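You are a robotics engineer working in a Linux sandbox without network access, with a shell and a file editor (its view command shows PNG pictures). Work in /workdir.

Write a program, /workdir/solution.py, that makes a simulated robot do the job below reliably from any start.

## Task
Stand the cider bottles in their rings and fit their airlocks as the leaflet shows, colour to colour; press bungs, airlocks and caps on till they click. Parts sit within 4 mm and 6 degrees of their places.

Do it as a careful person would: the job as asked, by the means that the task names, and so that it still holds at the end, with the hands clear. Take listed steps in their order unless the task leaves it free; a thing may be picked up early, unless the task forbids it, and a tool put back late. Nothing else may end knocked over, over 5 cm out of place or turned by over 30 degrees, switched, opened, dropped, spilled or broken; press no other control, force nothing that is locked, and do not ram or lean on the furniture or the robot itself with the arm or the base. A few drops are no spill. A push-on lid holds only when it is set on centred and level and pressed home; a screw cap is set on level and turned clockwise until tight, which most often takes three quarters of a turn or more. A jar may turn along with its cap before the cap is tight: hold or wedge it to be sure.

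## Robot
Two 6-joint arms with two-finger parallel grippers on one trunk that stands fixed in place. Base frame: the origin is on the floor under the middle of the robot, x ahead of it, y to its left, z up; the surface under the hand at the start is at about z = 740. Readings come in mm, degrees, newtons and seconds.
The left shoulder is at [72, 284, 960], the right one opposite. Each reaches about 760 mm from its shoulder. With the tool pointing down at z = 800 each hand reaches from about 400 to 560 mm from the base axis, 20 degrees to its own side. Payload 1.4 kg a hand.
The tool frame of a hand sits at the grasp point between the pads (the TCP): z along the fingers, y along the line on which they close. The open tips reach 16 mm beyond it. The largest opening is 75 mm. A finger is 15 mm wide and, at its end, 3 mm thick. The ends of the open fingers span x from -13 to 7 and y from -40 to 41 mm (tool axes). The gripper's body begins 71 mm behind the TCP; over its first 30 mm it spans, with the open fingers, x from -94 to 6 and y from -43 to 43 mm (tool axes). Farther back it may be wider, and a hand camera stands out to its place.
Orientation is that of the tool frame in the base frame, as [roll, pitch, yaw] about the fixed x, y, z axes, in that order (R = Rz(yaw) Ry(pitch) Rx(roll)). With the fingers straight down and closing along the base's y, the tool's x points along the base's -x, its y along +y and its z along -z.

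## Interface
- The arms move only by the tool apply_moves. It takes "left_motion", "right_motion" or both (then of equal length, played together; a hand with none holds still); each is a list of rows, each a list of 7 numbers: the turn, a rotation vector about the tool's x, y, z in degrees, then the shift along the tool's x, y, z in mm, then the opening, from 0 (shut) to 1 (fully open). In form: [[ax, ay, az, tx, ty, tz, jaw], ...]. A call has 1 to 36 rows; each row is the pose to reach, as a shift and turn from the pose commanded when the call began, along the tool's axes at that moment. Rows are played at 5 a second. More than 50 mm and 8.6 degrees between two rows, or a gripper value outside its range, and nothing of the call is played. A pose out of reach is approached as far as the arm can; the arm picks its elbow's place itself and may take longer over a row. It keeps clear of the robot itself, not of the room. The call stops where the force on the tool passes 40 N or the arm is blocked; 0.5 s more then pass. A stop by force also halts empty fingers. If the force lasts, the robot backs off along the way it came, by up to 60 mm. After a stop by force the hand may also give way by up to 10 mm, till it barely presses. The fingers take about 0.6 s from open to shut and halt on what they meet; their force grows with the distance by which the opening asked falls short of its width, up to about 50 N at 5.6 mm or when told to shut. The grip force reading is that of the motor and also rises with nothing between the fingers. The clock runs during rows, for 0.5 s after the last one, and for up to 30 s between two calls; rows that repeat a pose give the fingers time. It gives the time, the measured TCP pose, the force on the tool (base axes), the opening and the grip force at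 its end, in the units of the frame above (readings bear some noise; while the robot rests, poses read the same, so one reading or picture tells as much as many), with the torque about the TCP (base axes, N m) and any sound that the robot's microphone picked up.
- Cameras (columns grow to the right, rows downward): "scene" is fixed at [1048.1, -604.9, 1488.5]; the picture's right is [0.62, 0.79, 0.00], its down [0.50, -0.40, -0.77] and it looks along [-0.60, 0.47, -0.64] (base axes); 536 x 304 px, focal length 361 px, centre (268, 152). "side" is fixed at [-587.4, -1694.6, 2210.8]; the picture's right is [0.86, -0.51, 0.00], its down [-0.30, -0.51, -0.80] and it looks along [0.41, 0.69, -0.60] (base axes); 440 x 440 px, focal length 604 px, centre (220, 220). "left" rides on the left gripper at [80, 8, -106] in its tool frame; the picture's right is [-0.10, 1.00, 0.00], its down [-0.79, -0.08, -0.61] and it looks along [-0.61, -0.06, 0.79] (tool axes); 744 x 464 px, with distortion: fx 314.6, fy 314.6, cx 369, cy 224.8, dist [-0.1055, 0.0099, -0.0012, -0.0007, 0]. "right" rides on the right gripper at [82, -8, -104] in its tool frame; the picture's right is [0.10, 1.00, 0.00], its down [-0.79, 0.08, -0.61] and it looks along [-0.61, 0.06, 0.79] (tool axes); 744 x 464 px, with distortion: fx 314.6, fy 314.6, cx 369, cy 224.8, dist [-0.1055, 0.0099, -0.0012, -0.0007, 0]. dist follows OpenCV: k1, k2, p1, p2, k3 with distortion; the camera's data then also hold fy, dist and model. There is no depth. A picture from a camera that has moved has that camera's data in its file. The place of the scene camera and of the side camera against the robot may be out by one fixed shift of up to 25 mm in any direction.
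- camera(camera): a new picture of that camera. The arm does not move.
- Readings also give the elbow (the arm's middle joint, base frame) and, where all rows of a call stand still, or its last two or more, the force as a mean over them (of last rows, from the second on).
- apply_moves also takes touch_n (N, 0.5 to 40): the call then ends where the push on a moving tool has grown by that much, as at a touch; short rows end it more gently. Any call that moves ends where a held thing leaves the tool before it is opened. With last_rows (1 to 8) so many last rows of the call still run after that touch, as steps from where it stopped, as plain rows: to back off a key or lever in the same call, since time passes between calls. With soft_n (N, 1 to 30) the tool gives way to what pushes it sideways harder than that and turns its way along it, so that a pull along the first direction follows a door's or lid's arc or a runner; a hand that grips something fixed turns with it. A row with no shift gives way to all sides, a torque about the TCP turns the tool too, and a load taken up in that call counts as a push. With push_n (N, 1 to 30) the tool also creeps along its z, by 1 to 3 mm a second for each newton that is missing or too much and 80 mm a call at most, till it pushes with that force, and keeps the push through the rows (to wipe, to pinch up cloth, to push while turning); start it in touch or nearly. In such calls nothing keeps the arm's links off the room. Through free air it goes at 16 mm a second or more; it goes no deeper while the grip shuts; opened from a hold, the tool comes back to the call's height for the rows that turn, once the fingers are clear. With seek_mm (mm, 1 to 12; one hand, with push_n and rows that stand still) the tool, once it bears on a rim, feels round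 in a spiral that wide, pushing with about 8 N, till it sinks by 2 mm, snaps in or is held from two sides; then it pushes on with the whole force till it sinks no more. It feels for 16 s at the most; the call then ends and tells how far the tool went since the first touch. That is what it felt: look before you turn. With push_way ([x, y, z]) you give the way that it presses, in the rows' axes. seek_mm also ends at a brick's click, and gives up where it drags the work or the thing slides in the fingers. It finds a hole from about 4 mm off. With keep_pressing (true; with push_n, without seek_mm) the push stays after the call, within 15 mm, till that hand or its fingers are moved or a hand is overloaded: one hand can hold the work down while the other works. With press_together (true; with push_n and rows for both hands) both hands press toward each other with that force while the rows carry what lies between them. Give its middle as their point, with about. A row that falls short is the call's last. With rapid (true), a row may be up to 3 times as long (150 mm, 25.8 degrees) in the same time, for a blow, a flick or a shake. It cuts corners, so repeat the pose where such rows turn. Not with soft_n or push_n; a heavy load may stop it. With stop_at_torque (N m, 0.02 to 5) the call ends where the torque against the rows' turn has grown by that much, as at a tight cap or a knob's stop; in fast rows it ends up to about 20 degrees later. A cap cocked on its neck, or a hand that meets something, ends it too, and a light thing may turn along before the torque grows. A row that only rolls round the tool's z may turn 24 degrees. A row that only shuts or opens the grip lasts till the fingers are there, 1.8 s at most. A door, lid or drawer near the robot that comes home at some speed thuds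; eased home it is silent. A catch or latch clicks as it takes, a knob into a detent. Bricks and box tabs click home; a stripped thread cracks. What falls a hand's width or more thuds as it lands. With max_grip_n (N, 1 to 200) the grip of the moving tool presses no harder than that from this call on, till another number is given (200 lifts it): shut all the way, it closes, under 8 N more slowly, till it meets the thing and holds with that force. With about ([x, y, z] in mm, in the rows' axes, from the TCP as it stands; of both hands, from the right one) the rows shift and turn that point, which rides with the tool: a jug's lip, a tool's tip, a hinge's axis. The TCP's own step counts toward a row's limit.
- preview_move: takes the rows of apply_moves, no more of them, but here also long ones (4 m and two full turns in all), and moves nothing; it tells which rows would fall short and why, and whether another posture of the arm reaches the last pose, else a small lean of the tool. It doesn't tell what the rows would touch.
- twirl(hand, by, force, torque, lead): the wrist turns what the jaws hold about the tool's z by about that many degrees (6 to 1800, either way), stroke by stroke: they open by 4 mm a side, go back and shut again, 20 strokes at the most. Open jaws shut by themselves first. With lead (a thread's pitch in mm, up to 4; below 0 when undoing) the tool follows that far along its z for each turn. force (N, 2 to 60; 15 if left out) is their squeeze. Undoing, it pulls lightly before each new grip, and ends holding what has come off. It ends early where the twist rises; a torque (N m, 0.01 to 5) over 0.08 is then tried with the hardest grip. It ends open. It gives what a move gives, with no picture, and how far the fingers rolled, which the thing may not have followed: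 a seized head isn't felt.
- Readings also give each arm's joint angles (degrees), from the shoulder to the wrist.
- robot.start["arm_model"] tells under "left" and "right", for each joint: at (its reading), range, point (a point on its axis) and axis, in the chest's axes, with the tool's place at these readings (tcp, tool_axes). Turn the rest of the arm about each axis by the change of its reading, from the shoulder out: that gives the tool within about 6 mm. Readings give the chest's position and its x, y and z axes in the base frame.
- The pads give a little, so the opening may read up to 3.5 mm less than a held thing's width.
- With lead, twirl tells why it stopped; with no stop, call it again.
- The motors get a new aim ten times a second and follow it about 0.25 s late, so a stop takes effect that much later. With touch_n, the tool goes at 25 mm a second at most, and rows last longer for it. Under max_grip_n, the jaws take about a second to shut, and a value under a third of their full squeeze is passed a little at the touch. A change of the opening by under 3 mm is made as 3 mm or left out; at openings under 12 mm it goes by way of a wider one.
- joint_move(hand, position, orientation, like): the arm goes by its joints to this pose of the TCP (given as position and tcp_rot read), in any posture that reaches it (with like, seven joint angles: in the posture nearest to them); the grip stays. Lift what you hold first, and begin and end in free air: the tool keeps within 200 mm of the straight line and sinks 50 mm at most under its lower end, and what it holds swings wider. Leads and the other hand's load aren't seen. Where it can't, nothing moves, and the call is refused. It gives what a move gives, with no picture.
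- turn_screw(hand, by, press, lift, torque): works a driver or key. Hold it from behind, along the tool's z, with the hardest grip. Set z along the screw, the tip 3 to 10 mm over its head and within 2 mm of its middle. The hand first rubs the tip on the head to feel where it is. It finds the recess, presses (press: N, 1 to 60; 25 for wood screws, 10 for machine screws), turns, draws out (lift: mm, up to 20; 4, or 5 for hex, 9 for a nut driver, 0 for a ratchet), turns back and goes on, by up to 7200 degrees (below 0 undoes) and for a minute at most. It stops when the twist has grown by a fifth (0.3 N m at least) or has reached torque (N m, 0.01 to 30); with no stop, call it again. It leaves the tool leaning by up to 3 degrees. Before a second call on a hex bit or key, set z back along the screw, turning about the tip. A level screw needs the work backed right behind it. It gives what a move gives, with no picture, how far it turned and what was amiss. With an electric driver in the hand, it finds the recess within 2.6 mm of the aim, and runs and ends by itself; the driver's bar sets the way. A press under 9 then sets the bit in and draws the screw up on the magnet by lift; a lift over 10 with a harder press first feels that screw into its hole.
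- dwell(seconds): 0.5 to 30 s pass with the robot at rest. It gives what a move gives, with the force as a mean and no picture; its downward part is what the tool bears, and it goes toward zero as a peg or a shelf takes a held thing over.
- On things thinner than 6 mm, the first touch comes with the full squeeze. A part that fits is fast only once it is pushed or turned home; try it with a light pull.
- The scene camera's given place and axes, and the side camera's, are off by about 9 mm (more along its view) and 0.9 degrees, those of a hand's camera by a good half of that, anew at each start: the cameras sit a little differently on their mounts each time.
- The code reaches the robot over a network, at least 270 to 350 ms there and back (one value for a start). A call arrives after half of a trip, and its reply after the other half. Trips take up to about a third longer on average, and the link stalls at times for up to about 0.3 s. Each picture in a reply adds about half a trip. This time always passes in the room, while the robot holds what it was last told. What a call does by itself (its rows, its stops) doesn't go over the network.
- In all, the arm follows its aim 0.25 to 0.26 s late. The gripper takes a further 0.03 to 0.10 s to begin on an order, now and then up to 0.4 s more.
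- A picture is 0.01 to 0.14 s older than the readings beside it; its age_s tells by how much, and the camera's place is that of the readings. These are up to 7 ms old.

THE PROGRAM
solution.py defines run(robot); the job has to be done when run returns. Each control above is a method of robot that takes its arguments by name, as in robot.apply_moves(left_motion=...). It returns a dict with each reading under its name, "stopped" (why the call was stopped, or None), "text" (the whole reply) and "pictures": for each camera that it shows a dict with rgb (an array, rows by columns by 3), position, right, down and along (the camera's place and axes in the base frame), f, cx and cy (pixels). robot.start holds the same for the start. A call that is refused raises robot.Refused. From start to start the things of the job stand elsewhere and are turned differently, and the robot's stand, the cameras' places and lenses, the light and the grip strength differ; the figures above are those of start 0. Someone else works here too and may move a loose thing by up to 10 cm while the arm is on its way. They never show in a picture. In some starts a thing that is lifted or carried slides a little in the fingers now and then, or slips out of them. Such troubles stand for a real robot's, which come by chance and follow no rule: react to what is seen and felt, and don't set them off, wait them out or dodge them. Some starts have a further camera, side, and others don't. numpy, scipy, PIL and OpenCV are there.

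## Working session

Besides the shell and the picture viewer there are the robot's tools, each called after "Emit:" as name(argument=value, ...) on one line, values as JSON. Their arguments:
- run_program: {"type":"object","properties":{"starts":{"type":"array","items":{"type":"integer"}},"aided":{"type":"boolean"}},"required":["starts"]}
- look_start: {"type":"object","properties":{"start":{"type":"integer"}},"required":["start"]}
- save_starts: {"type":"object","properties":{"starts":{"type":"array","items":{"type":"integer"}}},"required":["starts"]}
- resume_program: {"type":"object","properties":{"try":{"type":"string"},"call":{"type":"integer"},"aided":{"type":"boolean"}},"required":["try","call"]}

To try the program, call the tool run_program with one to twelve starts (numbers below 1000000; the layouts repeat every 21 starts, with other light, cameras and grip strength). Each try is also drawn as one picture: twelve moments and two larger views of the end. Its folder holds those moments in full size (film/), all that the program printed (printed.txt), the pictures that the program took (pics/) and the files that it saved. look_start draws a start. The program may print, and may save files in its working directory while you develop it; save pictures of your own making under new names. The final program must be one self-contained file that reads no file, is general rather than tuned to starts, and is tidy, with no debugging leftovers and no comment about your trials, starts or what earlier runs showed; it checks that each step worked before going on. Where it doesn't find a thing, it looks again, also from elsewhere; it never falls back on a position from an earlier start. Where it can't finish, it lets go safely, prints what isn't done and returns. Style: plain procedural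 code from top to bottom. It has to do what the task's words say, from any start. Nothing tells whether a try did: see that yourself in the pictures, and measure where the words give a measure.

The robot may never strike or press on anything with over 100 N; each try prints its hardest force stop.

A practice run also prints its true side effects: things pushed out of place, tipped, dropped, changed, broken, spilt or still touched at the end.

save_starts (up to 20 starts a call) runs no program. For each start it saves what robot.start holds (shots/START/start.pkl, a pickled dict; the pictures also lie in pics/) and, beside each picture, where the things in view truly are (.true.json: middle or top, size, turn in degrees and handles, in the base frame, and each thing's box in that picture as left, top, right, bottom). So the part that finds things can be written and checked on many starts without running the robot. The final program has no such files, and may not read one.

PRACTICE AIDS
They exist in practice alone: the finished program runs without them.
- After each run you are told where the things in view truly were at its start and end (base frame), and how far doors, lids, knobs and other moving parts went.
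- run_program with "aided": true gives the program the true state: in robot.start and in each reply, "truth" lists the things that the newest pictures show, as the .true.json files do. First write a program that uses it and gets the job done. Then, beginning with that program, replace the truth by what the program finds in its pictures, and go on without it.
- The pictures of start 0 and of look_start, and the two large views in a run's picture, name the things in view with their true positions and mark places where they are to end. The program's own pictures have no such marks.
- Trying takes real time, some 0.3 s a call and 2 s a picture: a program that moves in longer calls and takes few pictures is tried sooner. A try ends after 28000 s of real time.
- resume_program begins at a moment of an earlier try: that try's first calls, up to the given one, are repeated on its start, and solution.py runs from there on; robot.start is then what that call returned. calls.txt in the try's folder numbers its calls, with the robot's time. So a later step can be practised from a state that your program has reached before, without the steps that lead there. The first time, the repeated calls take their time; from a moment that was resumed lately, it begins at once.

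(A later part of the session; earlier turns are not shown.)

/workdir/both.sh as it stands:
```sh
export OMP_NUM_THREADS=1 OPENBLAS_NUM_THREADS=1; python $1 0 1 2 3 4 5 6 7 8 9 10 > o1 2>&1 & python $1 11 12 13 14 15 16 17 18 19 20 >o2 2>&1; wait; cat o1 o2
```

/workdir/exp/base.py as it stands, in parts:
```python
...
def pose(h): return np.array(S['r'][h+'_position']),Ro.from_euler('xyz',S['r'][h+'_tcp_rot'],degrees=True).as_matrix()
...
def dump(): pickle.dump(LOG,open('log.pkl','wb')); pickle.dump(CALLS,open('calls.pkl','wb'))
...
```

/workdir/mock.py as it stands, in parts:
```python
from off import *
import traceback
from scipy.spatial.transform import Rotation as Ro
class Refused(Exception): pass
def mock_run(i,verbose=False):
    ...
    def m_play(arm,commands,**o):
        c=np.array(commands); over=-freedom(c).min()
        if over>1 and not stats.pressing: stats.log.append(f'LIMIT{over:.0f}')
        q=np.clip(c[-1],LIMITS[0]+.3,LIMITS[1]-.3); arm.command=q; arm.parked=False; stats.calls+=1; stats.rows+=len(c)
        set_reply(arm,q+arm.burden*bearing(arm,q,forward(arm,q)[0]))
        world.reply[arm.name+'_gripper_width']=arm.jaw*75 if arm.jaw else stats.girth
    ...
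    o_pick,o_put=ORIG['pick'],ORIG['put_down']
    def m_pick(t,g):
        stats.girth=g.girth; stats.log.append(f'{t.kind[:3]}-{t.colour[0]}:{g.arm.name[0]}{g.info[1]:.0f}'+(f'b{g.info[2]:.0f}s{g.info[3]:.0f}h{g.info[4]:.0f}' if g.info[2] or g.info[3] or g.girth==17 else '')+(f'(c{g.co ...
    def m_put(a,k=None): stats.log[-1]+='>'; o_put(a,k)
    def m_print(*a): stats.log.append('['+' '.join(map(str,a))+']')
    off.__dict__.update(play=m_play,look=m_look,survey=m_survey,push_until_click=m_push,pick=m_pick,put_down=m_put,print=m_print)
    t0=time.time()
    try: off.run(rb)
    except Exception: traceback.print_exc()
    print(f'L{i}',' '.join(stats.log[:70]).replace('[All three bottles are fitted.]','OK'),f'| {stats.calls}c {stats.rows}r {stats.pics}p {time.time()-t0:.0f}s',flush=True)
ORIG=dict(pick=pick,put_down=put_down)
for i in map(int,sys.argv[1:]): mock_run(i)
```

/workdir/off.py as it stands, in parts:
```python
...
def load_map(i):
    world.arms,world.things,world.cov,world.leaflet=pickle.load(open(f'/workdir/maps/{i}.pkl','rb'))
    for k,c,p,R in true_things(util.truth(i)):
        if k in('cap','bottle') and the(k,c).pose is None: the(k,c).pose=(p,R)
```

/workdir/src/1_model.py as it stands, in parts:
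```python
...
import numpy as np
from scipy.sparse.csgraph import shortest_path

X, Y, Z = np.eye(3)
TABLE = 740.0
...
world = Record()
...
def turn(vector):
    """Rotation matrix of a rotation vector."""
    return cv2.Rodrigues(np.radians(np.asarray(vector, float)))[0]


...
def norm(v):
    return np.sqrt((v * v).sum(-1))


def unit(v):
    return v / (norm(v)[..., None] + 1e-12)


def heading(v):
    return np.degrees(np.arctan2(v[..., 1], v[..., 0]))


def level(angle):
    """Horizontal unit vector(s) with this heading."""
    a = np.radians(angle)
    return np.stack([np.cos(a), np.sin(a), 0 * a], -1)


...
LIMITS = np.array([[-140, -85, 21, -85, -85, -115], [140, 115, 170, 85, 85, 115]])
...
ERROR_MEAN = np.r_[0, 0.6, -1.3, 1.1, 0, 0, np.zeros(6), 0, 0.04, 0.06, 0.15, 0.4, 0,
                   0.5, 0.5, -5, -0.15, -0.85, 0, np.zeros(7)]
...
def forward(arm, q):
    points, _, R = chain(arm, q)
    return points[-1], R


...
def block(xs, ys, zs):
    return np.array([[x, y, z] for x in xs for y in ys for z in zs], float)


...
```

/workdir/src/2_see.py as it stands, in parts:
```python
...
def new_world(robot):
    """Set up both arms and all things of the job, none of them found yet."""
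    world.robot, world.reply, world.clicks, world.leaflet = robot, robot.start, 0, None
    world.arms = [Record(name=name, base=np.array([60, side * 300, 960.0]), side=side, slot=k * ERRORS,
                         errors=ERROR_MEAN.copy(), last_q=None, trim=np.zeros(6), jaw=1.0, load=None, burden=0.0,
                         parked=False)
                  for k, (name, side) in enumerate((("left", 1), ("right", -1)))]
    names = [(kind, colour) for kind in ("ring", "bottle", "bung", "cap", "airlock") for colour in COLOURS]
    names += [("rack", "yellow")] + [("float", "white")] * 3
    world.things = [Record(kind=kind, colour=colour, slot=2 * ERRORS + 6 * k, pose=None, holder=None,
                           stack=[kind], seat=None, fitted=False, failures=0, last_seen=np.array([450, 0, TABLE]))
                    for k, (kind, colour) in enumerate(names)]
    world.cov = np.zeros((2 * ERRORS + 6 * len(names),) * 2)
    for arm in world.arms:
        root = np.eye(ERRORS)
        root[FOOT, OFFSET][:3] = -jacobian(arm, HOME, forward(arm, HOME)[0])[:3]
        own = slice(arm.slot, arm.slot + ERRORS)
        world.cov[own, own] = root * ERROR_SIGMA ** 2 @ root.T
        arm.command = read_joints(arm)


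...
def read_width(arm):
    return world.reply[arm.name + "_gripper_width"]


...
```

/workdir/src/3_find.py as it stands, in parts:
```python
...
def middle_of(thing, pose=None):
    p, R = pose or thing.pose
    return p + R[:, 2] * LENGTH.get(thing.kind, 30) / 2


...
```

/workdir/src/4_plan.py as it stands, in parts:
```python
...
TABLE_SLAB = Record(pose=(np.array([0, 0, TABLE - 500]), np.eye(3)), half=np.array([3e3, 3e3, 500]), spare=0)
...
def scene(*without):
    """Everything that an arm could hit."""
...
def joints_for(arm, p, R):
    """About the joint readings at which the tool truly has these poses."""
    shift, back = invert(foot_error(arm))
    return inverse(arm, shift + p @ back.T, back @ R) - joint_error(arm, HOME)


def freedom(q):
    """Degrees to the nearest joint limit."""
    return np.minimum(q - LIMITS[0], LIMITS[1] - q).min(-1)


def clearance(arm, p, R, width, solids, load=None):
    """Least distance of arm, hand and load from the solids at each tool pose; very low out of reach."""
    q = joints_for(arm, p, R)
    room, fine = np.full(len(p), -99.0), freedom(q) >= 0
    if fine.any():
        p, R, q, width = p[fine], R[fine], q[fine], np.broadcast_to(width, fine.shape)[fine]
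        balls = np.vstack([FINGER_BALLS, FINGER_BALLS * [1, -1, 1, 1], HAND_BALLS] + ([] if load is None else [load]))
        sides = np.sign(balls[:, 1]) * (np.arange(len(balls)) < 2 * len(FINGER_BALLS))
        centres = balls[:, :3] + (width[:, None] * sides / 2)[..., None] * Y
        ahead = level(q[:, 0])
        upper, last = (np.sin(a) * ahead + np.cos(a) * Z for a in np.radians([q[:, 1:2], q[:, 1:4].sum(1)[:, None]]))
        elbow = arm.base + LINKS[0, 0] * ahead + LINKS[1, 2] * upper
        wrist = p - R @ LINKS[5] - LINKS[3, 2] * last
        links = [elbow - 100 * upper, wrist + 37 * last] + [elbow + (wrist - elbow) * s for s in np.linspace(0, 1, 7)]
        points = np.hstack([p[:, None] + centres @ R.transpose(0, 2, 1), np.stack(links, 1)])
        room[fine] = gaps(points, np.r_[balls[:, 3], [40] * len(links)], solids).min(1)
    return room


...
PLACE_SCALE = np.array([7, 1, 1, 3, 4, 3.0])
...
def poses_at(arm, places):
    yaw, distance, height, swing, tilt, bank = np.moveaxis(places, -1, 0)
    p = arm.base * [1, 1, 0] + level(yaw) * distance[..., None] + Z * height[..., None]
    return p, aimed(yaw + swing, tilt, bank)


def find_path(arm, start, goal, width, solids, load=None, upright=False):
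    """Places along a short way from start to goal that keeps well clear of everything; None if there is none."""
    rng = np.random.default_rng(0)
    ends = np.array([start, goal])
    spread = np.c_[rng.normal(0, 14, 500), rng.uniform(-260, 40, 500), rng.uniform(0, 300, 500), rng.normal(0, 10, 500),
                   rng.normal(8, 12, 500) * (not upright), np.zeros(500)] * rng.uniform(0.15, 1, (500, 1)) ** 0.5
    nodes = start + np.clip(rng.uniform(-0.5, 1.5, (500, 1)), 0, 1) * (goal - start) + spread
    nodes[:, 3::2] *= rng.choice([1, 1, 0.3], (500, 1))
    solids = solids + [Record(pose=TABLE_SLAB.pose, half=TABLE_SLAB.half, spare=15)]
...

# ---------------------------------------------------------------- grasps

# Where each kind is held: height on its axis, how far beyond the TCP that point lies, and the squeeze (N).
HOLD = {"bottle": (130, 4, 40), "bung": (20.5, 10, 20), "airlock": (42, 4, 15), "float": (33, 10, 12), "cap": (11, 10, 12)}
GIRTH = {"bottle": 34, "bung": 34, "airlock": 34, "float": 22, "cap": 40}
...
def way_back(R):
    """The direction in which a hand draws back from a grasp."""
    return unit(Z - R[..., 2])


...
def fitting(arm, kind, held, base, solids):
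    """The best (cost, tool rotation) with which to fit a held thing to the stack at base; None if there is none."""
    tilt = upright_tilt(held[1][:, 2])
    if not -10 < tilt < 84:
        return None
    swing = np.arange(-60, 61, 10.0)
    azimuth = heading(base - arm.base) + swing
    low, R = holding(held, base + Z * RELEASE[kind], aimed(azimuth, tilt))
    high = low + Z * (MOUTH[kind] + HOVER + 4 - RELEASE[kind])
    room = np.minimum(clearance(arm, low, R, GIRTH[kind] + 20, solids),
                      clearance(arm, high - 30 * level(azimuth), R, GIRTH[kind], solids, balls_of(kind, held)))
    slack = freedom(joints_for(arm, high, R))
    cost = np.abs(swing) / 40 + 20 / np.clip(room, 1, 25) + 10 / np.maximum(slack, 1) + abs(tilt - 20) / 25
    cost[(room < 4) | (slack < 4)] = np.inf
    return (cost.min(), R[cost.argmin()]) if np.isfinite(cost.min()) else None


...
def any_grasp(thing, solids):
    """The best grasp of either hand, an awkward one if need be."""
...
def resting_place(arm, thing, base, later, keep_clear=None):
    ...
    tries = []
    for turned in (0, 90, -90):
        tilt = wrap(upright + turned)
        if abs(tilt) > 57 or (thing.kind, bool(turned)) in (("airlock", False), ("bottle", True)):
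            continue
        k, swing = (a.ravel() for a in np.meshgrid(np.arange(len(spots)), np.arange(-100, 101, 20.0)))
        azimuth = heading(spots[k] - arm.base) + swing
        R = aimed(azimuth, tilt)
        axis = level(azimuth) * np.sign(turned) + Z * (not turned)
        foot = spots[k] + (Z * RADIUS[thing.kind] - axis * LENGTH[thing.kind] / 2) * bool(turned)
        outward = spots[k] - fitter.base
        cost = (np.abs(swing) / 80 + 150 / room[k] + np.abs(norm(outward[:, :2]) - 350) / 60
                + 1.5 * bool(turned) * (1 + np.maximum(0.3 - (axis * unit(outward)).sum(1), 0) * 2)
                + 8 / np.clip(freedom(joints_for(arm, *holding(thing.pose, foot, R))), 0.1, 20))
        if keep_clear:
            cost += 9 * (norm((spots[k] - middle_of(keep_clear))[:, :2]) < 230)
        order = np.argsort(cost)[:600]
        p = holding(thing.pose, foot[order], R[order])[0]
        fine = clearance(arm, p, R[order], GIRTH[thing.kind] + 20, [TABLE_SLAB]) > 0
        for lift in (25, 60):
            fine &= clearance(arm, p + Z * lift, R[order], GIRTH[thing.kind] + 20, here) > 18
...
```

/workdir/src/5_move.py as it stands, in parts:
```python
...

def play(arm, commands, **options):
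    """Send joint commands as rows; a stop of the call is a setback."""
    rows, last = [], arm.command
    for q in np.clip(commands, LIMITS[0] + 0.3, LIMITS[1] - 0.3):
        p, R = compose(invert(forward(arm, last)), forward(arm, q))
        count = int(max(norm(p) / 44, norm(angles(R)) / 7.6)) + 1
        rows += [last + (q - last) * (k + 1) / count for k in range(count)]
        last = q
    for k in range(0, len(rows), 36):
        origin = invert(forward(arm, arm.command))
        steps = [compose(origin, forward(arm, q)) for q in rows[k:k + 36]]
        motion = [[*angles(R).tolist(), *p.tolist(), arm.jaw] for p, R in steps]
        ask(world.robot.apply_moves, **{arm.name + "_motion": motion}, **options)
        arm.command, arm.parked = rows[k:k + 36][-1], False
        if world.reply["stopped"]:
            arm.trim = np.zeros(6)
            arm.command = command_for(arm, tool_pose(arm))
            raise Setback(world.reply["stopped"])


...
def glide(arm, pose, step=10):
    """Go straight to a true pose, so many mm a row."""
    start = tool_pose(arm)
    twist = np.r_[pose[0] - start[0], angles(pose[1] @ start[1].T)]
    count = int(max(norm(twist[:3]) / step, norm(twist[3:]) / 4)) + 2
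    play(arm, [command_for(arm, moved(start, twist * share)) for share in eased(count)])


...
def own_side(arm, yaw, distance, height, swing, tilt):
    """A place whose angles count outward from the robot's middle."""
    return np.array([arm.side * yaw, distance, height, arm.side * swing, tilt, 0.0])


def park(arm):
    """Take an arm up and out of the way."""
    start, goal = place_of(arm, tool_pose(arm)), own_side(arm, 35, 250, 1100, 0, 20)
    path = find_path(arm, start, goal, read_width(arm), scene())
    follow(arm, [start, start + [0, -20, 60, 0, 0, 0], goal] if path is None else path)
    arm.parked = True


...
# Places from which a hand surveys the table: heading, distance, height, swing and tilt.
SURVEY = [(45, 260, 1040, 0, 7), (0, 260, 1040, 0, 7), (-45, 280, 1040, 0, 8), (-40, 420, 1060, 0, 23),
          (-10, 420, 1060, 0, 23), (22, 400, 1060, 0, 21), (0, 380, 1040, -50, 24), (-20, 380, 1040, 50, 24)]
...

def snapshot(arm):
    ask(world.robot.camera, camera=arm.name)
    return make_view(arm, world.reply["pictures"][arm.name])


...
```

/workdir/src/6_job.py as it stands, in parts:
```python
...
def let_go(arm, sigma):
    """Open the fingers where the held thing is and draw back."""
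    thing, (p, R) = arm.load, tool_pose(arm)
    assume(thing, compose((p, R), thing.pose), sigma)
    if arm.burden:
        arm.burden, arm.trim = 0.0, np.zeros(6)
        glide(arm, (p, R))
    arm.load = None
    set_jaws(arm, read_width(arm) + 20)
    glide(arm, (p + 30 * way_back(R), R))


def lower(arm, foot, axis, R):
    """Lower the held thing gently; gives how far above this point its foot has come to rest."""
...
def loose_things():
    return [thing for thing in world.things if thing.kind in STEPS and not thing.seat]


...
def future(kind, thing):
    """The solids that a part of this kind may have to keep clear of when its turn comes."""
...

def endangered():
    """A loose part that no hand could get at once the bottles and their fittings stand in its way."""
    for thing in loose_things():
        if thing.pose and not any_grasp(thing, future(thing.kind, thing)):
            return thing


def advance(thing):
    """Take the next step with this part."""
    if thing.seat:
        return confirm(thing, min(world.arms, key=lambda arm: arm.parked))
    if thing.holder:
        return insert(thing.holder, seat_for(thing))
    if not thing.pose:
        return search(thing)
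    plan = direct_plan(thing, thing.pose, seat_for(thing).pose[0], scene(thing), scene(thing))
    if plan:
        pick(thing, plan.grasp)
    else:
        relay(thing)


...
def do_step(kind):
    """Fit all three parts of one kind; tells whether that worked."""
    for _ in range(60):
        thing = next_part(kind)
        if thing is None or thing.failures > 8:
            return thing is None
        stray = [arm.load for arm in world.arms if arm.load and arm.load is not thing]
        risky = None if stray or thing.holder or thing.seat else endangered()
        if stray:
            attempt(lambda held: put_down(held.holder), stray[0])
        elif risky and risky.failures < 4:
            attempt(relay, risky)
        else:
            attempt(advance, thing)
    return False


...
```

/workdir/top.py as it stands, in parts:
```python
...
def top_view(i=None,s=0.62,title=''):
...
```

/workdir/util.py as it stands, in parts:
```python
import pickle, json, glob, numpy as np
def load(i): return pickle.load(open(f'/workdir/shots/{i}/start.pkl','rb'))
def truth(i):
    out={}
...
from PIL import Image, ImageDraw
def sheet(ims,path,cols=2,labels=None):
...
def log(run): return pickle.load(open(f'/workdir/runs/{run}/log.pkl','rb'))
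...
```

```bash
cd /workdir && sed -i 's/HOLD = {"bottle": (130, 4, 40)/HOLD = {"bottle": (131.5, 4, 40)/' src/4_plan.py && python - <<'EOF'
s=open('src/6_job.py').read()
a='''            glide(arm, (p + 30 * way_back(R), R))


def attempt'''
assert a in s
s=s.replace(a,'''            if clearance(arm, p[None], R[None], read_width(arm), scene())[0] < 15:
                glide(arm, (p + 30 * way_back(R), R))


def attempt''')
open('src/6_job.py','w').write(s)
s=open('mock.py').read()
s=s.replace("    def m_print(","""    def m_path(arm,a,b,w,S,load=None,upright=False):
        r=ORIG['find_path'](arm,a,b,w,S,load,upright)
        if r is None:
            stats.log.append(f'NOPATH{a.round()}{b.round()}{clearance(arm,*poses_at(arm,np.array([a,b])),w,S,load).round()}'); pickle.dump((arm,a,b,w,S,load,upright),open(f'/tmp/path{i}.pkl','wb')); raise KeyboardInterrupt
        return r
    off.find_path=m_path
    def m_print(""").replace("ORIG=dict(","ORIG=dict(find_path=find_path,").replace("    except Exception:","    except KeyboardInterrupt: pass\n    except Exception:")
open('mock.py','w').write(s)
EOF
bash both.sh mock.py
```

```text
L0 bot-g:r42 bot-b:l46 NOPATH[-19. 595. 910.   0.  46.   0.][-46. 595. 927.  11.  45.  -0.][35. 13.] | 25c 206r 9p 13s
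L1 NOPATH[-47. 262. 971.  47.   3.  -3.][ -35.  250. 1100.    0.   20.    0.][ 70. -99.] | 1c 18r 0p 1s
L2 cap-b:l24> flo-w:l42> bot-r:l42 LIMIT7 bot-b:l20 bot-g:l16 bun-r:l52 bun-b:l24 bun-g:l28 air-r:l24b10s15h42> NOPATH[-14. 589. 798. -71.  24.  10.][ 36. 426. 788. 180.  22.   0.][ 33. -99.] | 156c 951r 47p 72s
L3 bot-g:l24 bot-b:l24 bot-r:l20 bun-r:r42> bun-g:r40 bun-b:l24 bun-r:l20 air-b:r44> NOPATH[ 11. 654. 795. -16.  44.  -0.][ 61. 690. 823.  21. -67.  -0.][ 29. -99.] | 148c 933r 43p 52s
L4 LIMIT2 bot-r:l20 bot-g:l16 bot-b:l16 NOPATH[ 87. 350. 911.   0.  16.  -0.][ 15. 311. 929.  -0.  16.  -0.][35. 13.] | 39c 282r 15p 20s
L5 bot-g:l20 bot-r:l16 bot-b:l20 flo-w:r48> bun-r:r56> bun-r:l20 bun-g:l40 bun-b:l20 air-r:r28b-10s0h19(c8)> NOPATH[ 22. 600. 798.  61.  28. -10.][ 42. 436. 788. 159.  28.  -0.][ 17. -99.] | 157c 1015r 47p 69s
L6 bot-b:l42 bot-g:l24 bot-r:l20 bun-g:r24 bun-r:r36 bun-b:r20 air-b:r32> NOPATH[  1. 626. 795.  16.  32.   0.][ 50. 378. 818.  96. 145.  -0.][ 31. -99.] | 132c 836r 39p 32s
L7 NOPATH[ -28.  246. 1033.   29.   -1.   -0.][  35.  250. 1100.    0.   20.    0.][-99.  70.] | 0c 0r 0p 0s
L8 LIMIT2 air-r:l36> NOPATH[-12. 615. 795. -23.  36.   0.][ 24. 395. 818. -57. 147.  -0.][ 34. -99.] | 9c 80r 3p 8s
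L9 LIMIT1 bot-g:l20 bot-b:l28 bot-r:l20 bun-b:l54 bun-g:r40 LIMIT1 bun-r:r16 LIMIT1> bun-r:l20 air-g:r40(c7) LIMIT1> NOPATH[ -0. 490. 795. -31.  40.  -0.][ 57. 568. 818.  38. 152.  -0.][ 16. -99.] | 149c 974r 43p 42s
L10 bot-g:l32 LIMIT7 bot-b:l32 bot-r:l16 bun-r:l44 bun-g:l32 bun-b:l20 air-r:l50b0s15h72(c7)> NOPATH[-16. 592. 794. -62.  50.  -0.][ 49. 423. 852. -21. -60.  -0.][ 25. -99.] | 130c 799r 39p 42s
L11 bot-b:l40> bot-g:l38 bot-r:l28 bot-b:r20 bun-r:r50 bun-g:r28 bun-b:r24 air-g:r20> NOPATH[  7. 555. 796. -16.  20.  -0.][ -3. 320. 821. -21. -91.  -0.][ 16. -99.] | 147c 933r 43p 39s
L12 LIMIT1 air-b:l32b0s-15h42 LIMIT4> NOPATH[-22. 589. 768.  35.  29.   3.][-56. 452. 818. -57. 142.   0.][  6. -99.] | 9c 83r 3p 9s
L13 bot-g:l56 bot-b:l36 bot-r:l16 bun-b:r24 bun-g:l32 bun-r:l28 air-b:r42b10s15h42> NOPATH[ 10. 644. 796. -56.  42.  10.][   9.  348.  787. -141.   41.    0.][ 32. -99.] | 130c 833r 39p 40s
L14 cap-b:l32> bot-b:l36 bot-r:l20 bot-g:l16 bun-r:l50 bun-g:l28 bun-b:l20 air-r:l40b-10s-30h56(c7)> NOPATH[-16. 651. 798.  42.  40. -10.][ 27. 351. 787.  78.  42.  -0.][24. 25.] | 142c 839r 43p 57s
L15 NOPATH[-53. 340. 969.  51.   3.  -2.][  35.  250. 1100.    0.   20.    0.][ 42. -99.] | 0c 0r 0p 1s
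L16 LIMIT2 cap-g:l36 LIMIT2> cap-b:l24> air-b:l46> NOPATH[-13. 615. 794. -44.  46.   0.][-50. 519. 818. -58. 158.  -0.][ 33. -99.] | 33c 228r 11p 25s
L17 flo-w:l32> bot-b:l28 bot-r:l16 bot-g:l20 bun-g:l50 bun-b:l50 bun-r:l20 air-r:r28> NOPATH[ 10. 601. 796. -17.  28.  -0.][ 45. 422. 818.  19. 138.  -0.][ 35. -99.] | 142c 873r 43p 42s
L18 LIMIT2 [red cap: no hand can get at it] [red cap: no hand can get at it] [red cap: no hand can get at it] [red cap: no hand can get at it] bot-g:l20 bot-b:r28 LIMIT2 bot-r:l20 bun-b:r24 LIMIT2 bun-r:r16> bun-g:r38 bun-r:l20 [green airlock: no hand can get at it] [green airlock: no hand can get at it] air-r:r16 LIMIT2> NOPATH[-15. 473. 797. -74.  16.  -0.][ 46. 395. 821.   0. -94.   0.][ 32. -99.] | 149c 945r 43p 29s
L19 cap-r:l16> flo-w:l32> bot-g:l44 bot-r:l20 bot-b:l20 bun-g:r28> bun-r:l40 bun-g:l20 bun-b:l20 flo-w:r24> air-g:r54b10s15h42> NOPATH[ 21. 703. 796. -16.  54.  10.][  30.  510.  786. -140.   54.   -0.][ 18. -99.] | 181c 1138r 55p 76s
L20 LIMIT2 bot-b:l38 bot-r:l20 bot-g:l24 bun-g:r42 bun-r:r40 LIMIT2 bun-b:r20 air-r:r16b10s0h72> air-g:r16> NOPATH[-21. 413. 795.  39.  16.  -0.][ 56. 582. 821.  -0. -98.  -0.][ 33. -99.] | 148c 935r 43p 43s
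```

```bash
cd /workdir && cat > ed.py <<'EOF'
class Ed:
    def __init__(s,f): s.f='/workdir/src/'+f; s.s=open(s.f).read()
    def sub(s,a,b):
        assert s.s.count(a)==1,(a,s.s.count(a)); s.s=s.s.replace(a,b); open(s.f,'w').write(s.s); return s
    def span(s,a,b,new):
        i=s.s.index(a); j=s.s.index(b,i) if b else len(s.s); s.s=s.s[:i]+new+s.s[j:]; open(s.f,'w').write(s.s); return s
EOF
python - <<'EOF'
from ed import Ed
e=Ed('4_plan.py')
e.span('def find_path(','# ---------------------------------------------------------------- grasps','''def detours(place, upright):
    """A place itself, then places above and behind it, some with the hand turned straight ahead."""
    shifts = np.c_[block((0, -12, 12), (0, -50, -110, -180, -250), (0, 50, 110, 170, 230, 290)), np.zeros((90, 3))]
    straight = [[1, 1, 1, 0, 1, 0] * (place + shifts)] if upright else [
        [1, 1, 1, 0, 0, 0] * (place + shifts) + [0, 0, 0, 0, tilt, 0] for tilt in (22, 45)]
    return np.vstack([place + shifts] + straight)


def find_path(arm, start, goal, width, solids, load=None, upright=False):
    """Places along a short way from start to goal that keeps well clear of everything; None if there is none."""
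    solids = solids + [Record(pose=TABLE_SLAB.pose, half=TABLE_SLAB.half, spare=15)]
    ends = np.array([start, goal])
    end_room = clearance(arm, *poses_at(arm, ends), width, solids, load)
    if end_room[1] < -50:
        return None

    def room_along(a, b):
        """The least room on the way, apart from what has to be put up with near the ends."""
        steps = a + np.linspace(0, 1, int(norm((b - a) * PLACE_SCALE) / 14) + 3)[1:, None] * (b - a)
        excused = (end_room - 1.5 + 0.2 * norm((steps[:, None] - ends) * PLACE_SCALE)).min(1)
        room = clearance(arm, *poses_at(arm, steps), width, solids, load)
        return np.min(room, where=room < excused, initial=70)

    if room_along(start, goal) > 40:
        return ends
    vias = [detours(end, upright) for end in ends]
    rooms = [np.r_[70, clearance(arm, *poses_at(arm, via[1:]), width, solids, load)] for via in vias]
    known = [np.arange(len(via)) == 0 for via in vias]
    first, last = (norm((via - via[0]) * PLACE_SCALE) + 50 * ~at_end for via, at_end in zip(vias, known))
    lengths = first[:, None] + last + norm((vias[0][:, None] - vias[1]) * PLACE_SCALE)
    order = np.transpose(np.unravel_index(np.argsort(lengths, axis=None), lengths.shape))
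    for margin in (40, 22, 10):
        tries = 0
        for pair in order[(rooms[0][order[:, 0]] > margin) & (rooms[1][order[:, 1]] > margin)]:
            for via, room, done, k in zip(vias, rooms, known, pair):
                if not done[k] and min(rooms[0][pair[0]], rooms[1][pair[1]]) > margin:
                    room[k], done[k] = room_along(via[0], via[k]), True
            if min(rooms[0][pair[0]], rooms[1][pair[1]]) > margin and tries < 400:
                tries += 1
                if room_along(vias[0][pair[0]], vias[1][pair[1]]) > margin:
                    return [start] + [via[k] for via, k in zip(vias, pair) if k] + [goal]
    return None


''')
e.sub("freedom(q) >= 0","freedom(q) > -1.5")
e.sub("axis = level(azimuth) * np.sign(turned) + Z * (not turned)","axis = Z * (not turned) - level(azimuth) * np.sign(turned)")
e.sub("np.maximum(0.3 - (axis * unit(outward)).sum(1), 0)","np.maximum(0.3 - (axis * unit(outward)).sum(1), 0)")
e=Ed('1_model.py').sub("from scipy.sparse.csgraph import shortest_path\n","")
e=Ed('5_move.py')
e.sub('''    for q in np.clip(commands, LIMITS[0] + 0.3, LIMITS[1] - 0.3):
''','''    for q in map(within_limits, commands):
''').sub('''def play(arm''','''def within_limits(q):
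    """Joint angles that come near q, the shoulder and wrist making up for an elbow that can't straighten."""
    excess = max(LIMITS[0, 2] + 0.3 - q[2], 0)
    return np.clip(q + excess * np.array([0, -0.49, 1, -0.51, 0, 0]), LIMITS[0] + 0.3, LIMITS[1] - 0.3)


def play(arm''').sub("own_side(arm, 35, 250, 1100, 0, 20)","own_side(arm, 35, 250, 1100, 0, 28)")
e.span("SURVEY = [","\n\ndef snapshot",'''SURVEY = [(45, 260, 1040, 0, 11), (0, 260, 1040, 0, 11), (-45, 280, 1040, 0, 12), (-40, 420, 1060, 0, 27),
          (-10, 420, 1060, 0, 27), (22, 400, 1060, 0, 25), (0, 380, 1040, -50, 30), (-20, 380, 1040, 50, 30)]
MORE_SURVEY = [(85, 280, 1040, 0, 12), (55, 420, 1060, 0, 27), (70, 380, 1040, 50, 30), (-20, 220, 1040, 0, 10)]
''')
e=Ed('6_job.py')
e.span("def endangered","def advance",'''def endangered():
    """A loose part that would be hard to get at once the bottles and their fittings stand in its way."""
    for thing in loose_things():
        if thing.pose and thing.failures < 4 and norm(thing.pose[0] - thing.safe_at) > 5:
            later = any_grasp(thing, future(thing.kind, thing))
            now = later and later.cost > 6 and any_grasp(thing, scene(thing))
            if not later or (now and now.cost < later.cost - 3):
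                return thing
            thing.safe_at = thing.pose[0]


''').sub("elif risky and risky.failures < 4:","elif risky:")
Ed('2_see.py').sub("last_seen=np.array([450, 0, TABLE]))","last_seen=np.array([450, 0, TABLE]), safe_at=0 * X)")
s=open('mock.py').read()
s=s.replace("over=-freedom(c).min()","over=max(norm(forward(arm,x)[0]-forward(arm,within_limits(x))[0]) for x in c)").replace("if over>1 ","if over>4 ").replace("q=np.clip(c[-1],LIMITS[0]+.3,LIMITS[1]-.3)","q=within_limits(c[-1])")
open('mock.py','w').write(s)
EOF
python - <<'EOF'
from off import *
load_map(0)
for a in world.arms:
    a.errors=ERROR_MEAN.copy()
    print([round(freedom(joints_for(a,*poses_at(a,own_side(a,*p))))) for p in SURVEY+MORE_SURVEY+[(35,250,1100,0,28)]])
EOF
bash both.sh mock.py
```

```text
[6, 6, 7, 15, 15, 14, 13, 13, 7, 15, 13, 4, 9]
[6, 6, 7, 15, 15, 14, 13, 13, 7, 15, 13, 4, 9]
Still running in the background as job /tmp/bash_jobs.1000/d08972005f58 (pid 4329).
```

```bash
cd /workdir && sleep 45; cat o1 o2 | cut -c1-420
```

```text
L0 bot-g:r42 bot-b:l46 NOPATH[-19. 595. 910.   0.  46.   0.][-46. 595. 927.  11.  45.  -0.][35. 13.] | 25c 210r 9p 8s
L1 bun-r:r28> [green bung: no hand can get at it] [green bung: no hand can get at it] [green bung: no hand can get at it] [green bung: no hand can get at it] bot-g:l36 bot-b:l32 bot-r:l20 bun-b:r40 bun-r:l20 [green bung: no hand can get at it] [green bung: no hand can get at it] [green bung: no hand can get at it] [green bung: no hand can get at it] [green bung: no hand can get at it] [Not fitted: green bung, red cap
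L2 cap-b:l24> flo-w:l42> bot-r:l42 bot-b:l20 bot-g:l16 bun-r:l52 bun-b:l24 bun-g:l28 air-r:l24b10s15h42> air-g:r16b10s0h72> air-g:l-8 air-b:l44> air-b:l-8 air-r:l-8 flo-w:l24 NOPATH[  13.  448. 1008.   -0.   18.    0.][ -5. 522. 846.  82.  24.   0.][ 9. 19.] | 279c 1795r 74p 33s
L3 bot-g:l24 bot-b:l24 bot-r:l20 bun-r:r42> bun-g:r40 bun-b:l24 bun-r:l20 air-b:r44> air-g:r52b10s-15h56> air-r:r16> air-r:r16> air-r:r16> air-r:r16> air-r:r16> air-r:r16> air-r:r16> air-r:r16> air-r:r16> air-r:r16> air-r:r16> air-r:r16> air-r:r16> air-r:r16> air-r:r16> air-r:r16> air-r:r16> air-r:r16> air-r:r16> air-r:r16> air-r:r16> air-r:r16> air-r:r16> air-r:r16> air-r:r16> air-r:r16> air-r:r16> air-r:r16> air-r:
L4 bot-r:l20 bot-g:l16 bot-b:l16 NOPATH[ 87. 350. 911.   0.  16.  -0.][ 15. 311. 929.  -0.  16.  -0.][35. 13.] | 38c 288r 15p 14s
L5 air-g:l16> bot-g:l20 bot-r:l16 bot-b:l20 flo-w:r48> bun-r:r56> bun-r:l20 bun-g:l40 bun-b:l20 air-r:r28b-10s0h19(c8)> air-b:l-24(c7) air-r:l-8 LIMIT7 air-g:l-12 flo-w:l20 flo-w:l20 LIMIT7 LIMIT7 flo-w:l24 cap-r:r16> cap-g:l20 cap-r:l20 cap-b:l28 OK | 404c 2630r 107p 44s
L6 flo-w:r46> bot-b:l42 bot-g:l24 bot-r:l20 bun-g:r24 bun-r:r36 bun-b:r20 air-b:r32> air-r:r28> air-g:r-12 air-r:l-8 air-b:r-8 flo-w:l42> flo-w:r24> NOPATH[ 19. 575. 817.  20.  24.   0.][ 55. 545. 807.   0.  24.   0.][27. 24.] | 273c 1867r 73p 48s
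L7 LIMIT9 air-b:l32b10s0h42> bot-b:l36 bot-g:l16 bot-r:l16 bun-b:r40> bun-g:l56 bun-b:l20 bun-r:l16 air-g:r36b0s-15h72> air-r:r16> air-r:l-8 air-g:r16> air-g:l-12 air-b:l-12 flo-w:l42(c6) flo-w:l20 flo-w:l32 cap-r:r20> cap-b:l20 cap-g:l20 cap-r:l20 OK | 415c 2705r 111p 52s
L8 air-r:l36> flo-w:l54> bot-r:l20 bot-b:l20 bot-g:l20 bun-g:l56 bun-b:r42 bun-r:r16> bun-r:l32 air-g:r48> air-b:r28b0s-15h19> air-b:r-8 air-g:l-12 air-r:l-8 flo-w:l28 flo-w:l-8 flo-w:r56 cap-b:r46 cap-g:l24 cap-r:l24 OK | 399c 2664r 107p 35s
L9 bot-g:l20 bot-b:l28 bot-r:l20 bun-b:l54 bun-g:r40 bun-r:r16> bun-r:l20 air-g:r40(c7)> air-r:r16> air-b:r-8 air-g:l-8 air-r:l-12 LIMIT7 flo-w:r54> flo-w:r38> flo-w:l28 flo-w:l32 flo-w:r56 cap-g:l28 cap-r:l52 cap-b:l36 OK | 403c 2692r 107p 47s
L10 bot-g:l32 bot-b:l32 bot-r:l16 bun-r:l44 bun-g:l32 bun-b:l20 LIMIT4 air-r:l50b0s15h72(c7)> air-g:l4> air-b:l16> air-r:l-16 air-g:l-16 LIMIT7 LIMIT6 air-b:l-16 flo-w:l24 flo-w:l20 flo-w:l20 cap-b:l36 cap-r:l20 cap-g:l24 OK | 372c 2364r 99p 33s
L11 bot-b:l40> bot-g:l38 bot-r:l28 bot-b:r20 bun-r:r50 bun-g:r28 bun-b:r24 air-g:r20> air-r:r-12 air-g:r-12 air-b:r-8 flo-w:r56 flo-w:r16> flo-w:l56> flo-w:l56> flo-w:l56> flo-w:l56> flo-w:l56> flo-w:l56> flo-w:l56> flo-w:l56> flo-w:l56> flo-w:l56> flo-w:l56> flo-w:l56> flo-w:l56> flo-w:l56> flo-w:l56> flo-w:l56> flo-w:l56> flo-w:l56> flo-w:l56> flo-w:l56> flo-w:l56> flo-w:l56> flo-w:l56> flo-w:l56> flo-w:l56> flo-w:
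L12 air-b:l32b0s-15h42> bot-r:l20 bot-g:l20 bot-b:l24 bun-g:r56(c8) bun-r:r16> bun-b:r28 bun-r:l20 air-g:r52> air-r:r38b10s-15h19(c10)> air-b:l-8 air-r:l-12 air-g:l-8 flo-w:r48> flo-w:l24 flo-w:l28 flo-w:r12> flo-w:r56 cap-g:r46 cap-r:l40 cap-b:l36 OK | 416c 2774r 111p 54s
L13 bot-g:l56 bot-b:l36 bot-r:l16 bun-b:r24 bun-g:l32 bun-r:l28 air-b:r42b10s15h42> air-g:r36> air-r:r16> air-g:l-12 air-b:r-12 air-r:l-16 flo-w:r52> flo-w:r44> flo-w:r16> flo-w:l24 flo-w:l28 flo-w:r32 cap-b:r32 cap-r:l24 cap-g:r42 OK | 417c 2831r 111p 41s
L14 cap-b:l32> bot-b:l36 bot-r:l20 bot-g:l16 bun-r:l50 bun-g:l28 bun-b:l20 air-r:l40b-10s-30h56(c7)> air-g:r16> air-g:l-12 air-b:l16> air-b:l-8 air-r:l-8 flo-w:l24 NOPATH[  13.  447. 1008.   -0.   18.    0.][ -5. 539. 846. -62.  24.   0.][ 9. 19.] | 263c 1678r 70p 29s
L15 bot-g:r40 bot-b:r50 bot-r:l28 bun-r:r40 bun-g:r28 bun-b:r20 air-r:r20> air-g:r16> air-b:r16> air-r:l-8 air-g:r-8 air-b:r-12 flo-w:r44(c7)> NOPATH[ 15. 653. 815.  30.  44.   0.][ 57. 615. 805.   0.  44.   0.][20. 19.] | 257c 1702r 70p 29s
L16 cap-g:l36> cap-b:l24> air-g:l32> air-b:l46> bot-b:l28 bot-g:l32 bot-r:l20 bun-r:r16> bun-g:l36 bun-r:l20 LIMIT6 bun-b:l20 air-g:l16> air-b:r-8 air-r:l16> air-r:l-8 LIMIT7 air-g:l-8 flo-w:r50> flo-w:r16> flo-w:l28 flo-w:l28 flo-w:l32 cap-g:l24 cap-b:l28 cap-r:l24 OK | 446c 2852r 123p 50s
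L17 cap-b:l42> flo-w:l32> flo-w:l16> bot-b:l28 bot-r:l16 bot-g:l20 bun-g:l50 bun-b:l50 bun-r:l20 air-r:r28> air-b:l16> air-r:l-8 air-g:l-28(c6) air-b:l-8 flo-w:l46> NOPATH[-13. 563. 815.  61.  46.  -0.][ 35. 345. 805.   0.  46.   0.][17. 25.] | 283c 1828r 77p 44s
L18 [red cap: no hand can get at it] [red cap: no hand can get at it] [red cap: no hand can get at it] [red cap: no hand can get at it] cap-g:r28> air-g:l32> bot-g:l20 bot-b:r28 bot-r:l20 bun-b:r24 bun-r:r16> bun-g:r38 bun-r:l20 air-r:r16> air-b:r-12 air-g:r-8 air-r:l-8 flo-w:r40> flo-w:l56 flo-w:l32 flo-w:l56 cap-g:l28 cap-b:r32 [red cap: no hand can get at it] [red cap: no hand can get at it] [red cap: no hand can 
L19 cap-r:l16> flo-w:l32> bot-g:l44 bot-r:l20 bot-b:l20 bun-g:r28> bun-r:l40 bun-g:l20 bun-b:l20 LIMIT6 flo-w:r24> air-g:r54b10s15h42> air-g:r16> air-g:r16> air-g:r16> air-g:r16> air-g:r16> air-g:r16> air-g:r16> air-g:r16> air-g:r16> air-g:r16> air-g:r16> air-g:r16> air-g:r16> air-g:r16> air-g:r16> air-g:r16> air-g:r16> air-g:r16> air-g:r16> air-g:r16> air-g:r16> air-g:r16> air-g:r16> air-g:r16> air-g:r16> air-g:r16>
L20 bot-b:l38 bot-r:l20 bot-g:l24 bun-g:r42 bun-r:r40 bun-b:r20 air-r:r16b10s0h72> air-g:r16> air-b:r16> air-b:r-8 air-g:r-12 air-r:r-8 flo-w:r56> NOPATH[ 20. 678. 814.  20.  56.  -0.][ 56. 596. 804.   0.  56.   0.][15. 25.] | 256c 1722r 69p 25s
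```

```bash
cd /workdir && python - <<'EOF'
from ed import Ed
e=Ed('4_plan.py')
e.span("        tries = 0\n","    return None\n\n\n# ---------------------------------------------------------------- grasps",'''        tries = skip = 0
        for pair in order[(rooms[0][order[:, 0]] > margin) & (rooms[1][order[:, 1]] > margin)]:
            for via, room, done, k in zip(vias, rooms, known, pair):
                if not done[k] and min(rooms[0][pair[0]], rooms[1][pair[1]]) > margin:
                    room[k], done[k] = room_along(via[0], via[k]), True
            if min(rooms[0][pair[0]], rooms[1][pair[1]]) > margin and (skip := skip - 1) < 0:
                if room_along(vias[0][pair[0]], vias[1][pair[1]]) > margin:
                    return [start] + [via[k] for via, k in zip(vias, pair) if k] + [goal]
                tries += 1
                skip = tries ** 2 // 100
''')
e.sub("abs(tilt - 20) / 25","abs(tilt - best_tilt) / 13").sub('''    swing = np.arange(-60, 61, 10.0)
''','''    swing, best_tilt = np.arange(-60, 61, 10.0), 66 if tilt > 58 else min(tilt, 30)
''')
EOF
cat > t14.py <<'EOF'
from off import *
for f in sorted(glob.glob('/tmp/path*.pkl')):
    a=pickle.load(open(f,'rb')); t0=time.time(); r=find_path(*a); print(f,'%.1f'%(time.time()-t0),None if r is None else np.round(r)[1:-1].tolist())
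EOF
python t14.py
```

```text
/tmp/path0.pkl 1.2 [[-31.0, 545.0, 1080.0, 0.0, 46.0, 0.0], [-58.0, 545.0, 1037.0, 0.0, 45.0, -0.0]]
/tmp/path1.pkl 0.0 None
/tmp/path10.pkl 0.0 None
/tmp/path11.pkl 0.0 None
/tmp/path12.pkl 0.0 None
/tmp/path13.pkl 0.0 None
/tmp/path14.pkl 1.2 None
/tmp/path15.pkl 1.0 [[15.0, 473.0, 1105.0, 30.0, 44.0, 0.0], [45.0, 435.0, 1035.0, 0.0, 22.0, 0.0]]
/tmp/path16.pkl 0.0 None
/tmp/path17.pkl 1.7 [[-25.0, 563.0, 1045.0, 0.0, 45.0, 0.0], [35.0, 345.0, 1095.0, 0.0, 22.0, 0.0]]
/tmp/path18.pkl 0.0 None
/tmp/path19.pkl 0.0 None
/tmp/path2.pkl 1.1 None
/tmp/path20.pkl 0.7 [[8.0, 498.0, 1104.0, 20.0, 56.0, -0.0], [44.0, 416.0, 1034.0, 0.0, 22.0, 0.0]]
/tmp/path3.pkl 0.0 None
/tmp/path4.pkl 0.6 [[75.0, 350.0, 1081.0, 0.0, 16.0, -0.0], [3.0, 311.0, 1099.0, -0.0, 16.0, -0.0]]
/tmp/path5.pkl 0.0 None
/tmp/path6.pkl 1.3 [[7.0, 465.0, 987.0, 0.0, 22.0, 0.0], [43.0, 365.0, 1037.0, 0.0, 24.0, 0.0]]
/tmp/path7.pkl 0.0 [[-16.0, 246.0, 1033.0, 0.0, 22.0, 0.0]]
/tmp/path8.pkl 0.0 None
/tmp/path9.pkl 0.0 None
```

```bash
cd /workdir && rm /tmp/path{1,3,5,8,9,10,11,12,13,16,18,19}.pkl && python - <<'EOF'
from ed import Ed
e=Ed('4_plan.py')
e.span("    straight = [[1, 1, 1, 0, 1, 0]","\n\n\ndef find_path",'''    turns = [(0, place[4])] if upright else [(0, 22), (0, 45), (place[3] * 0.7, 40)]
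    return np.vstack([place + shifts] + [(place + shifts) * [1, 1, 1, 0, 0, 0] + [0, 0, 0, *t, 0] for t in turns])''')
s=open('mock.py').read()
s=s.replace("    def m_put(a,k=None): stats.log[-1]+='>'; o_put(a,k)","""    def m_put(a,k=None):
        stats.log[-1]+='>'
        if len(stats.log)>3 and len(set(stats.log[-3:]))==1:
            pickle.dump((world.arms,world.things,world.cov,world.leaflet,world.table),open(f'/tmp/loop{i}.pkl','wb')); util.sheet([top.top_view()],f'view/loop{i}.png',1); raise KeyboardInterrupt
        o_put(a,k)""").replace("import traceback","import traceback, top")
open('mock.py','w').write(s)
EOF
python t14.py; export OMP_NUM_THREADS=1; python mock.py 3 > o1 & python mock.py 11 19 > o2; wait; cat o1 o2; python -c "
from util import *
sheet([Image.open(f'view/loop{i}.png') for i in (3,11,19)],'view/top.png')"
```

```text
/tmp/path0.pkl 1.2 [[-31.0, 545.0, 1080.0, 0.0, 46.0, 0.0], [-58.0, 545.0, 1037.0, 0.0, 45.0, 0.0]]
/tmp/path14.pkl 1.6 None
/tmp/path15.pkl 1.2 [[3.0, 403.0, 1105.0, 21.0, 40.0, 0.0], [45.0, 505.0, 1035.0, 0.0, 40.0, 0.0]]
/tmp/path17.pkl 2.9 [[-25.0, 563.0, 1045.0, 0.0, 45.0, 0.0], [35.0, 345.0, 1035.0, 0.0, 40.0, 0.0]]
/tmp/path2.pkl 1.5 None
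/tmp/path20.pkl 0.9 [[20.0, 568.0, 1104.0, 20.0, 56.0, -0.0], [44.0, 416.0, 1094.0, 0.0, 56.0, 0.0]]
/tmp/path4.pkl 0.6 [[75.0, 350.0, 1081.0, 0.0, 16.0, -0.0], [3.0, 311.0, 1099.0, 0.0, 16.0, 0.0]]
/tmp/path6.pkl 1.8 [[7.0, 465.0, 927.0, 20.0, 24.0, 0.0], [43.0, 295.0, 1037.0, 0.0, 22.0, 0.0]]
/tmp/path7.pkl 0.0 [[-16.0, 246.0, 1033.0, 0.0, 22.0, 0.0]]
L3 bot-g:l28 bot-b:l24 bot-r:l16 bun-r:r42> bun-g:r38 bun-b:l28 bun-r:l16 air-b:r44> air-g:r52b10s-15h56> air-r:r16> air-r:r16> air-r:r16> | 195c 1279r 58p 21s
L11 bot-b:l40> bot-g:l38 bot-r:l28 bot-b:r20 bun-r:r50 bun-g:r28 bun-b:r24 air-g:r20> air-r:r-16 air-g:r-24 air-b:r-16 flo-w:r56 flo-w:r16> flo-w:l56> flo-w:l56> flo-w:l56> | 293c 1883r 84p 37s
L19 cap-r:l16> flo-w:l32> bot-g:l44 bot-r:l16 bot-b:l16 bun-g:r28> bun-r:l38 bun-g:l16 bun-b:l16 LIMIT6 LIMIT4 flo-w:r24> air-g:r54b10s15h42> air-g:r16> air-g:r16> air-g:r16> | 213c 1307r 66p 28s
```

View /workdir/view/top.png

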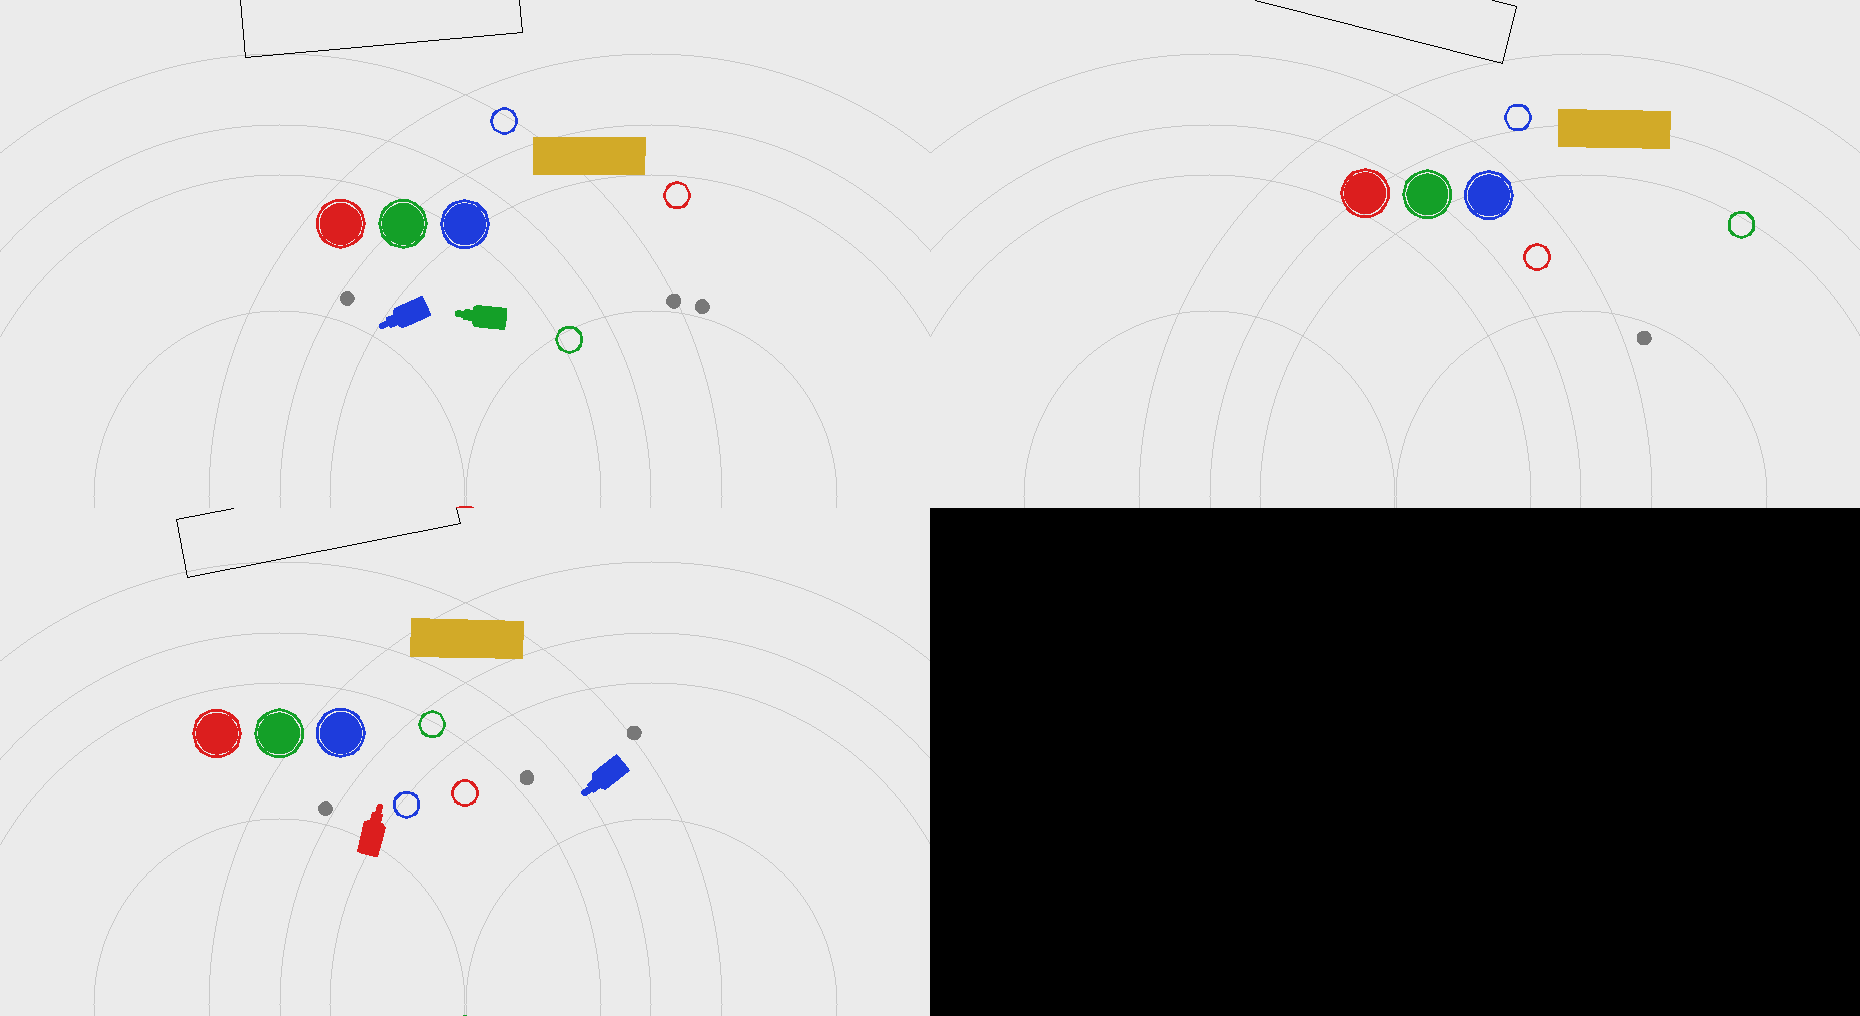

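```bash
cd /workdir && cat > t15.py <<'EOF'
from off import *
ims=[]
for i in range(21):
    load_map(i); st=util.load(i); pic=st['pictures']['scene']
    rings=[the('ring',c).pose[0] for c in COLOURS]; R=turn(Z*heading(rings[0]-rings[2]))
    P=np.array([middle_of(t) for t in world.things if t.pose]+[st[h+'_position'] for h in('left','right')])@R
    lo,hi=P.min(0),P.max(0); C=np.array([[lo[0],lo[1],740],[hi[0],lo[1],740],[hi[0],hi[1],740],[lo[0],hi[1],740]])@R.T
    d=C-pic['position']; z=d@pic['along']; uv=np.c_[d@pic['right']/z*pic['f']+pic['cx'],d@pic['down']/z*pic['f']+pic['cy']]
    im=pic['rgb'].copy(); cv2.polylines(im,[uv.astype(np.int32)],True,(255,0,255),1); ims.append(cv2.resize(im,(480,272)))
    print(i,round(heading(rings[0]-rings[2])),np.round(st['left_position'][:2]),np.round(st['right_position'][:2]),C[:,0].min().round(),end=' | ')
util.sheet(ims,'view/top.png',4,list(range(21)))
EOF
python t15.py
```

```text
0 90 [270. -42.] [ 308. -435.] 256.0 | 1 90 [321.  96.] [ 243. -482.] 239.0 | 2 90 [229. 498.] [ 286. -422.] 225.0 | 3 90 [302. 143.] [ 252. -474.] 252.0 | 4 134 [159. 540.] [273.  19.] -224.0 | 5 90 [352. 238.] [ 280. -431.] 265.0 | 6 90 [292. 411.] [ 328. -266.] 292.0 | 7 90 [308. 247.] [ 287. -421.] 249.0 | 8 90 [294. 159.] [ 277. -442.] 277.0 | 9 90 [270. 447.] [ 336. -208.] 264.0 | 10 90 [181. 529.] [ 308. -370.] 175.0 | 11 89 [270.  45.] [ 215. -508.] 215.0 | 12 90 [270.  42.] [ 327. -220.] 270.0 | 13 90 [307. 133.] [ 253. -473.] 253.0 | 14 90 [330. 219.] [ 297. -402.] 291.0 | 15 90 [271.  24.] [ 312. -244.] 269.0 | 16 89 [269. 447.] [ 295. -156.] 262.0 | 17 90 [326. 222.] [ 298. -400.] 274.0 | 18 90 [286. 426.] [ 289. -168.] 274.0 | 19 90 [348. 186.] [ 317. -105.] 314.0 | 20 90 [292. 414.] [ 348. -299.] 279.0 | 
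```

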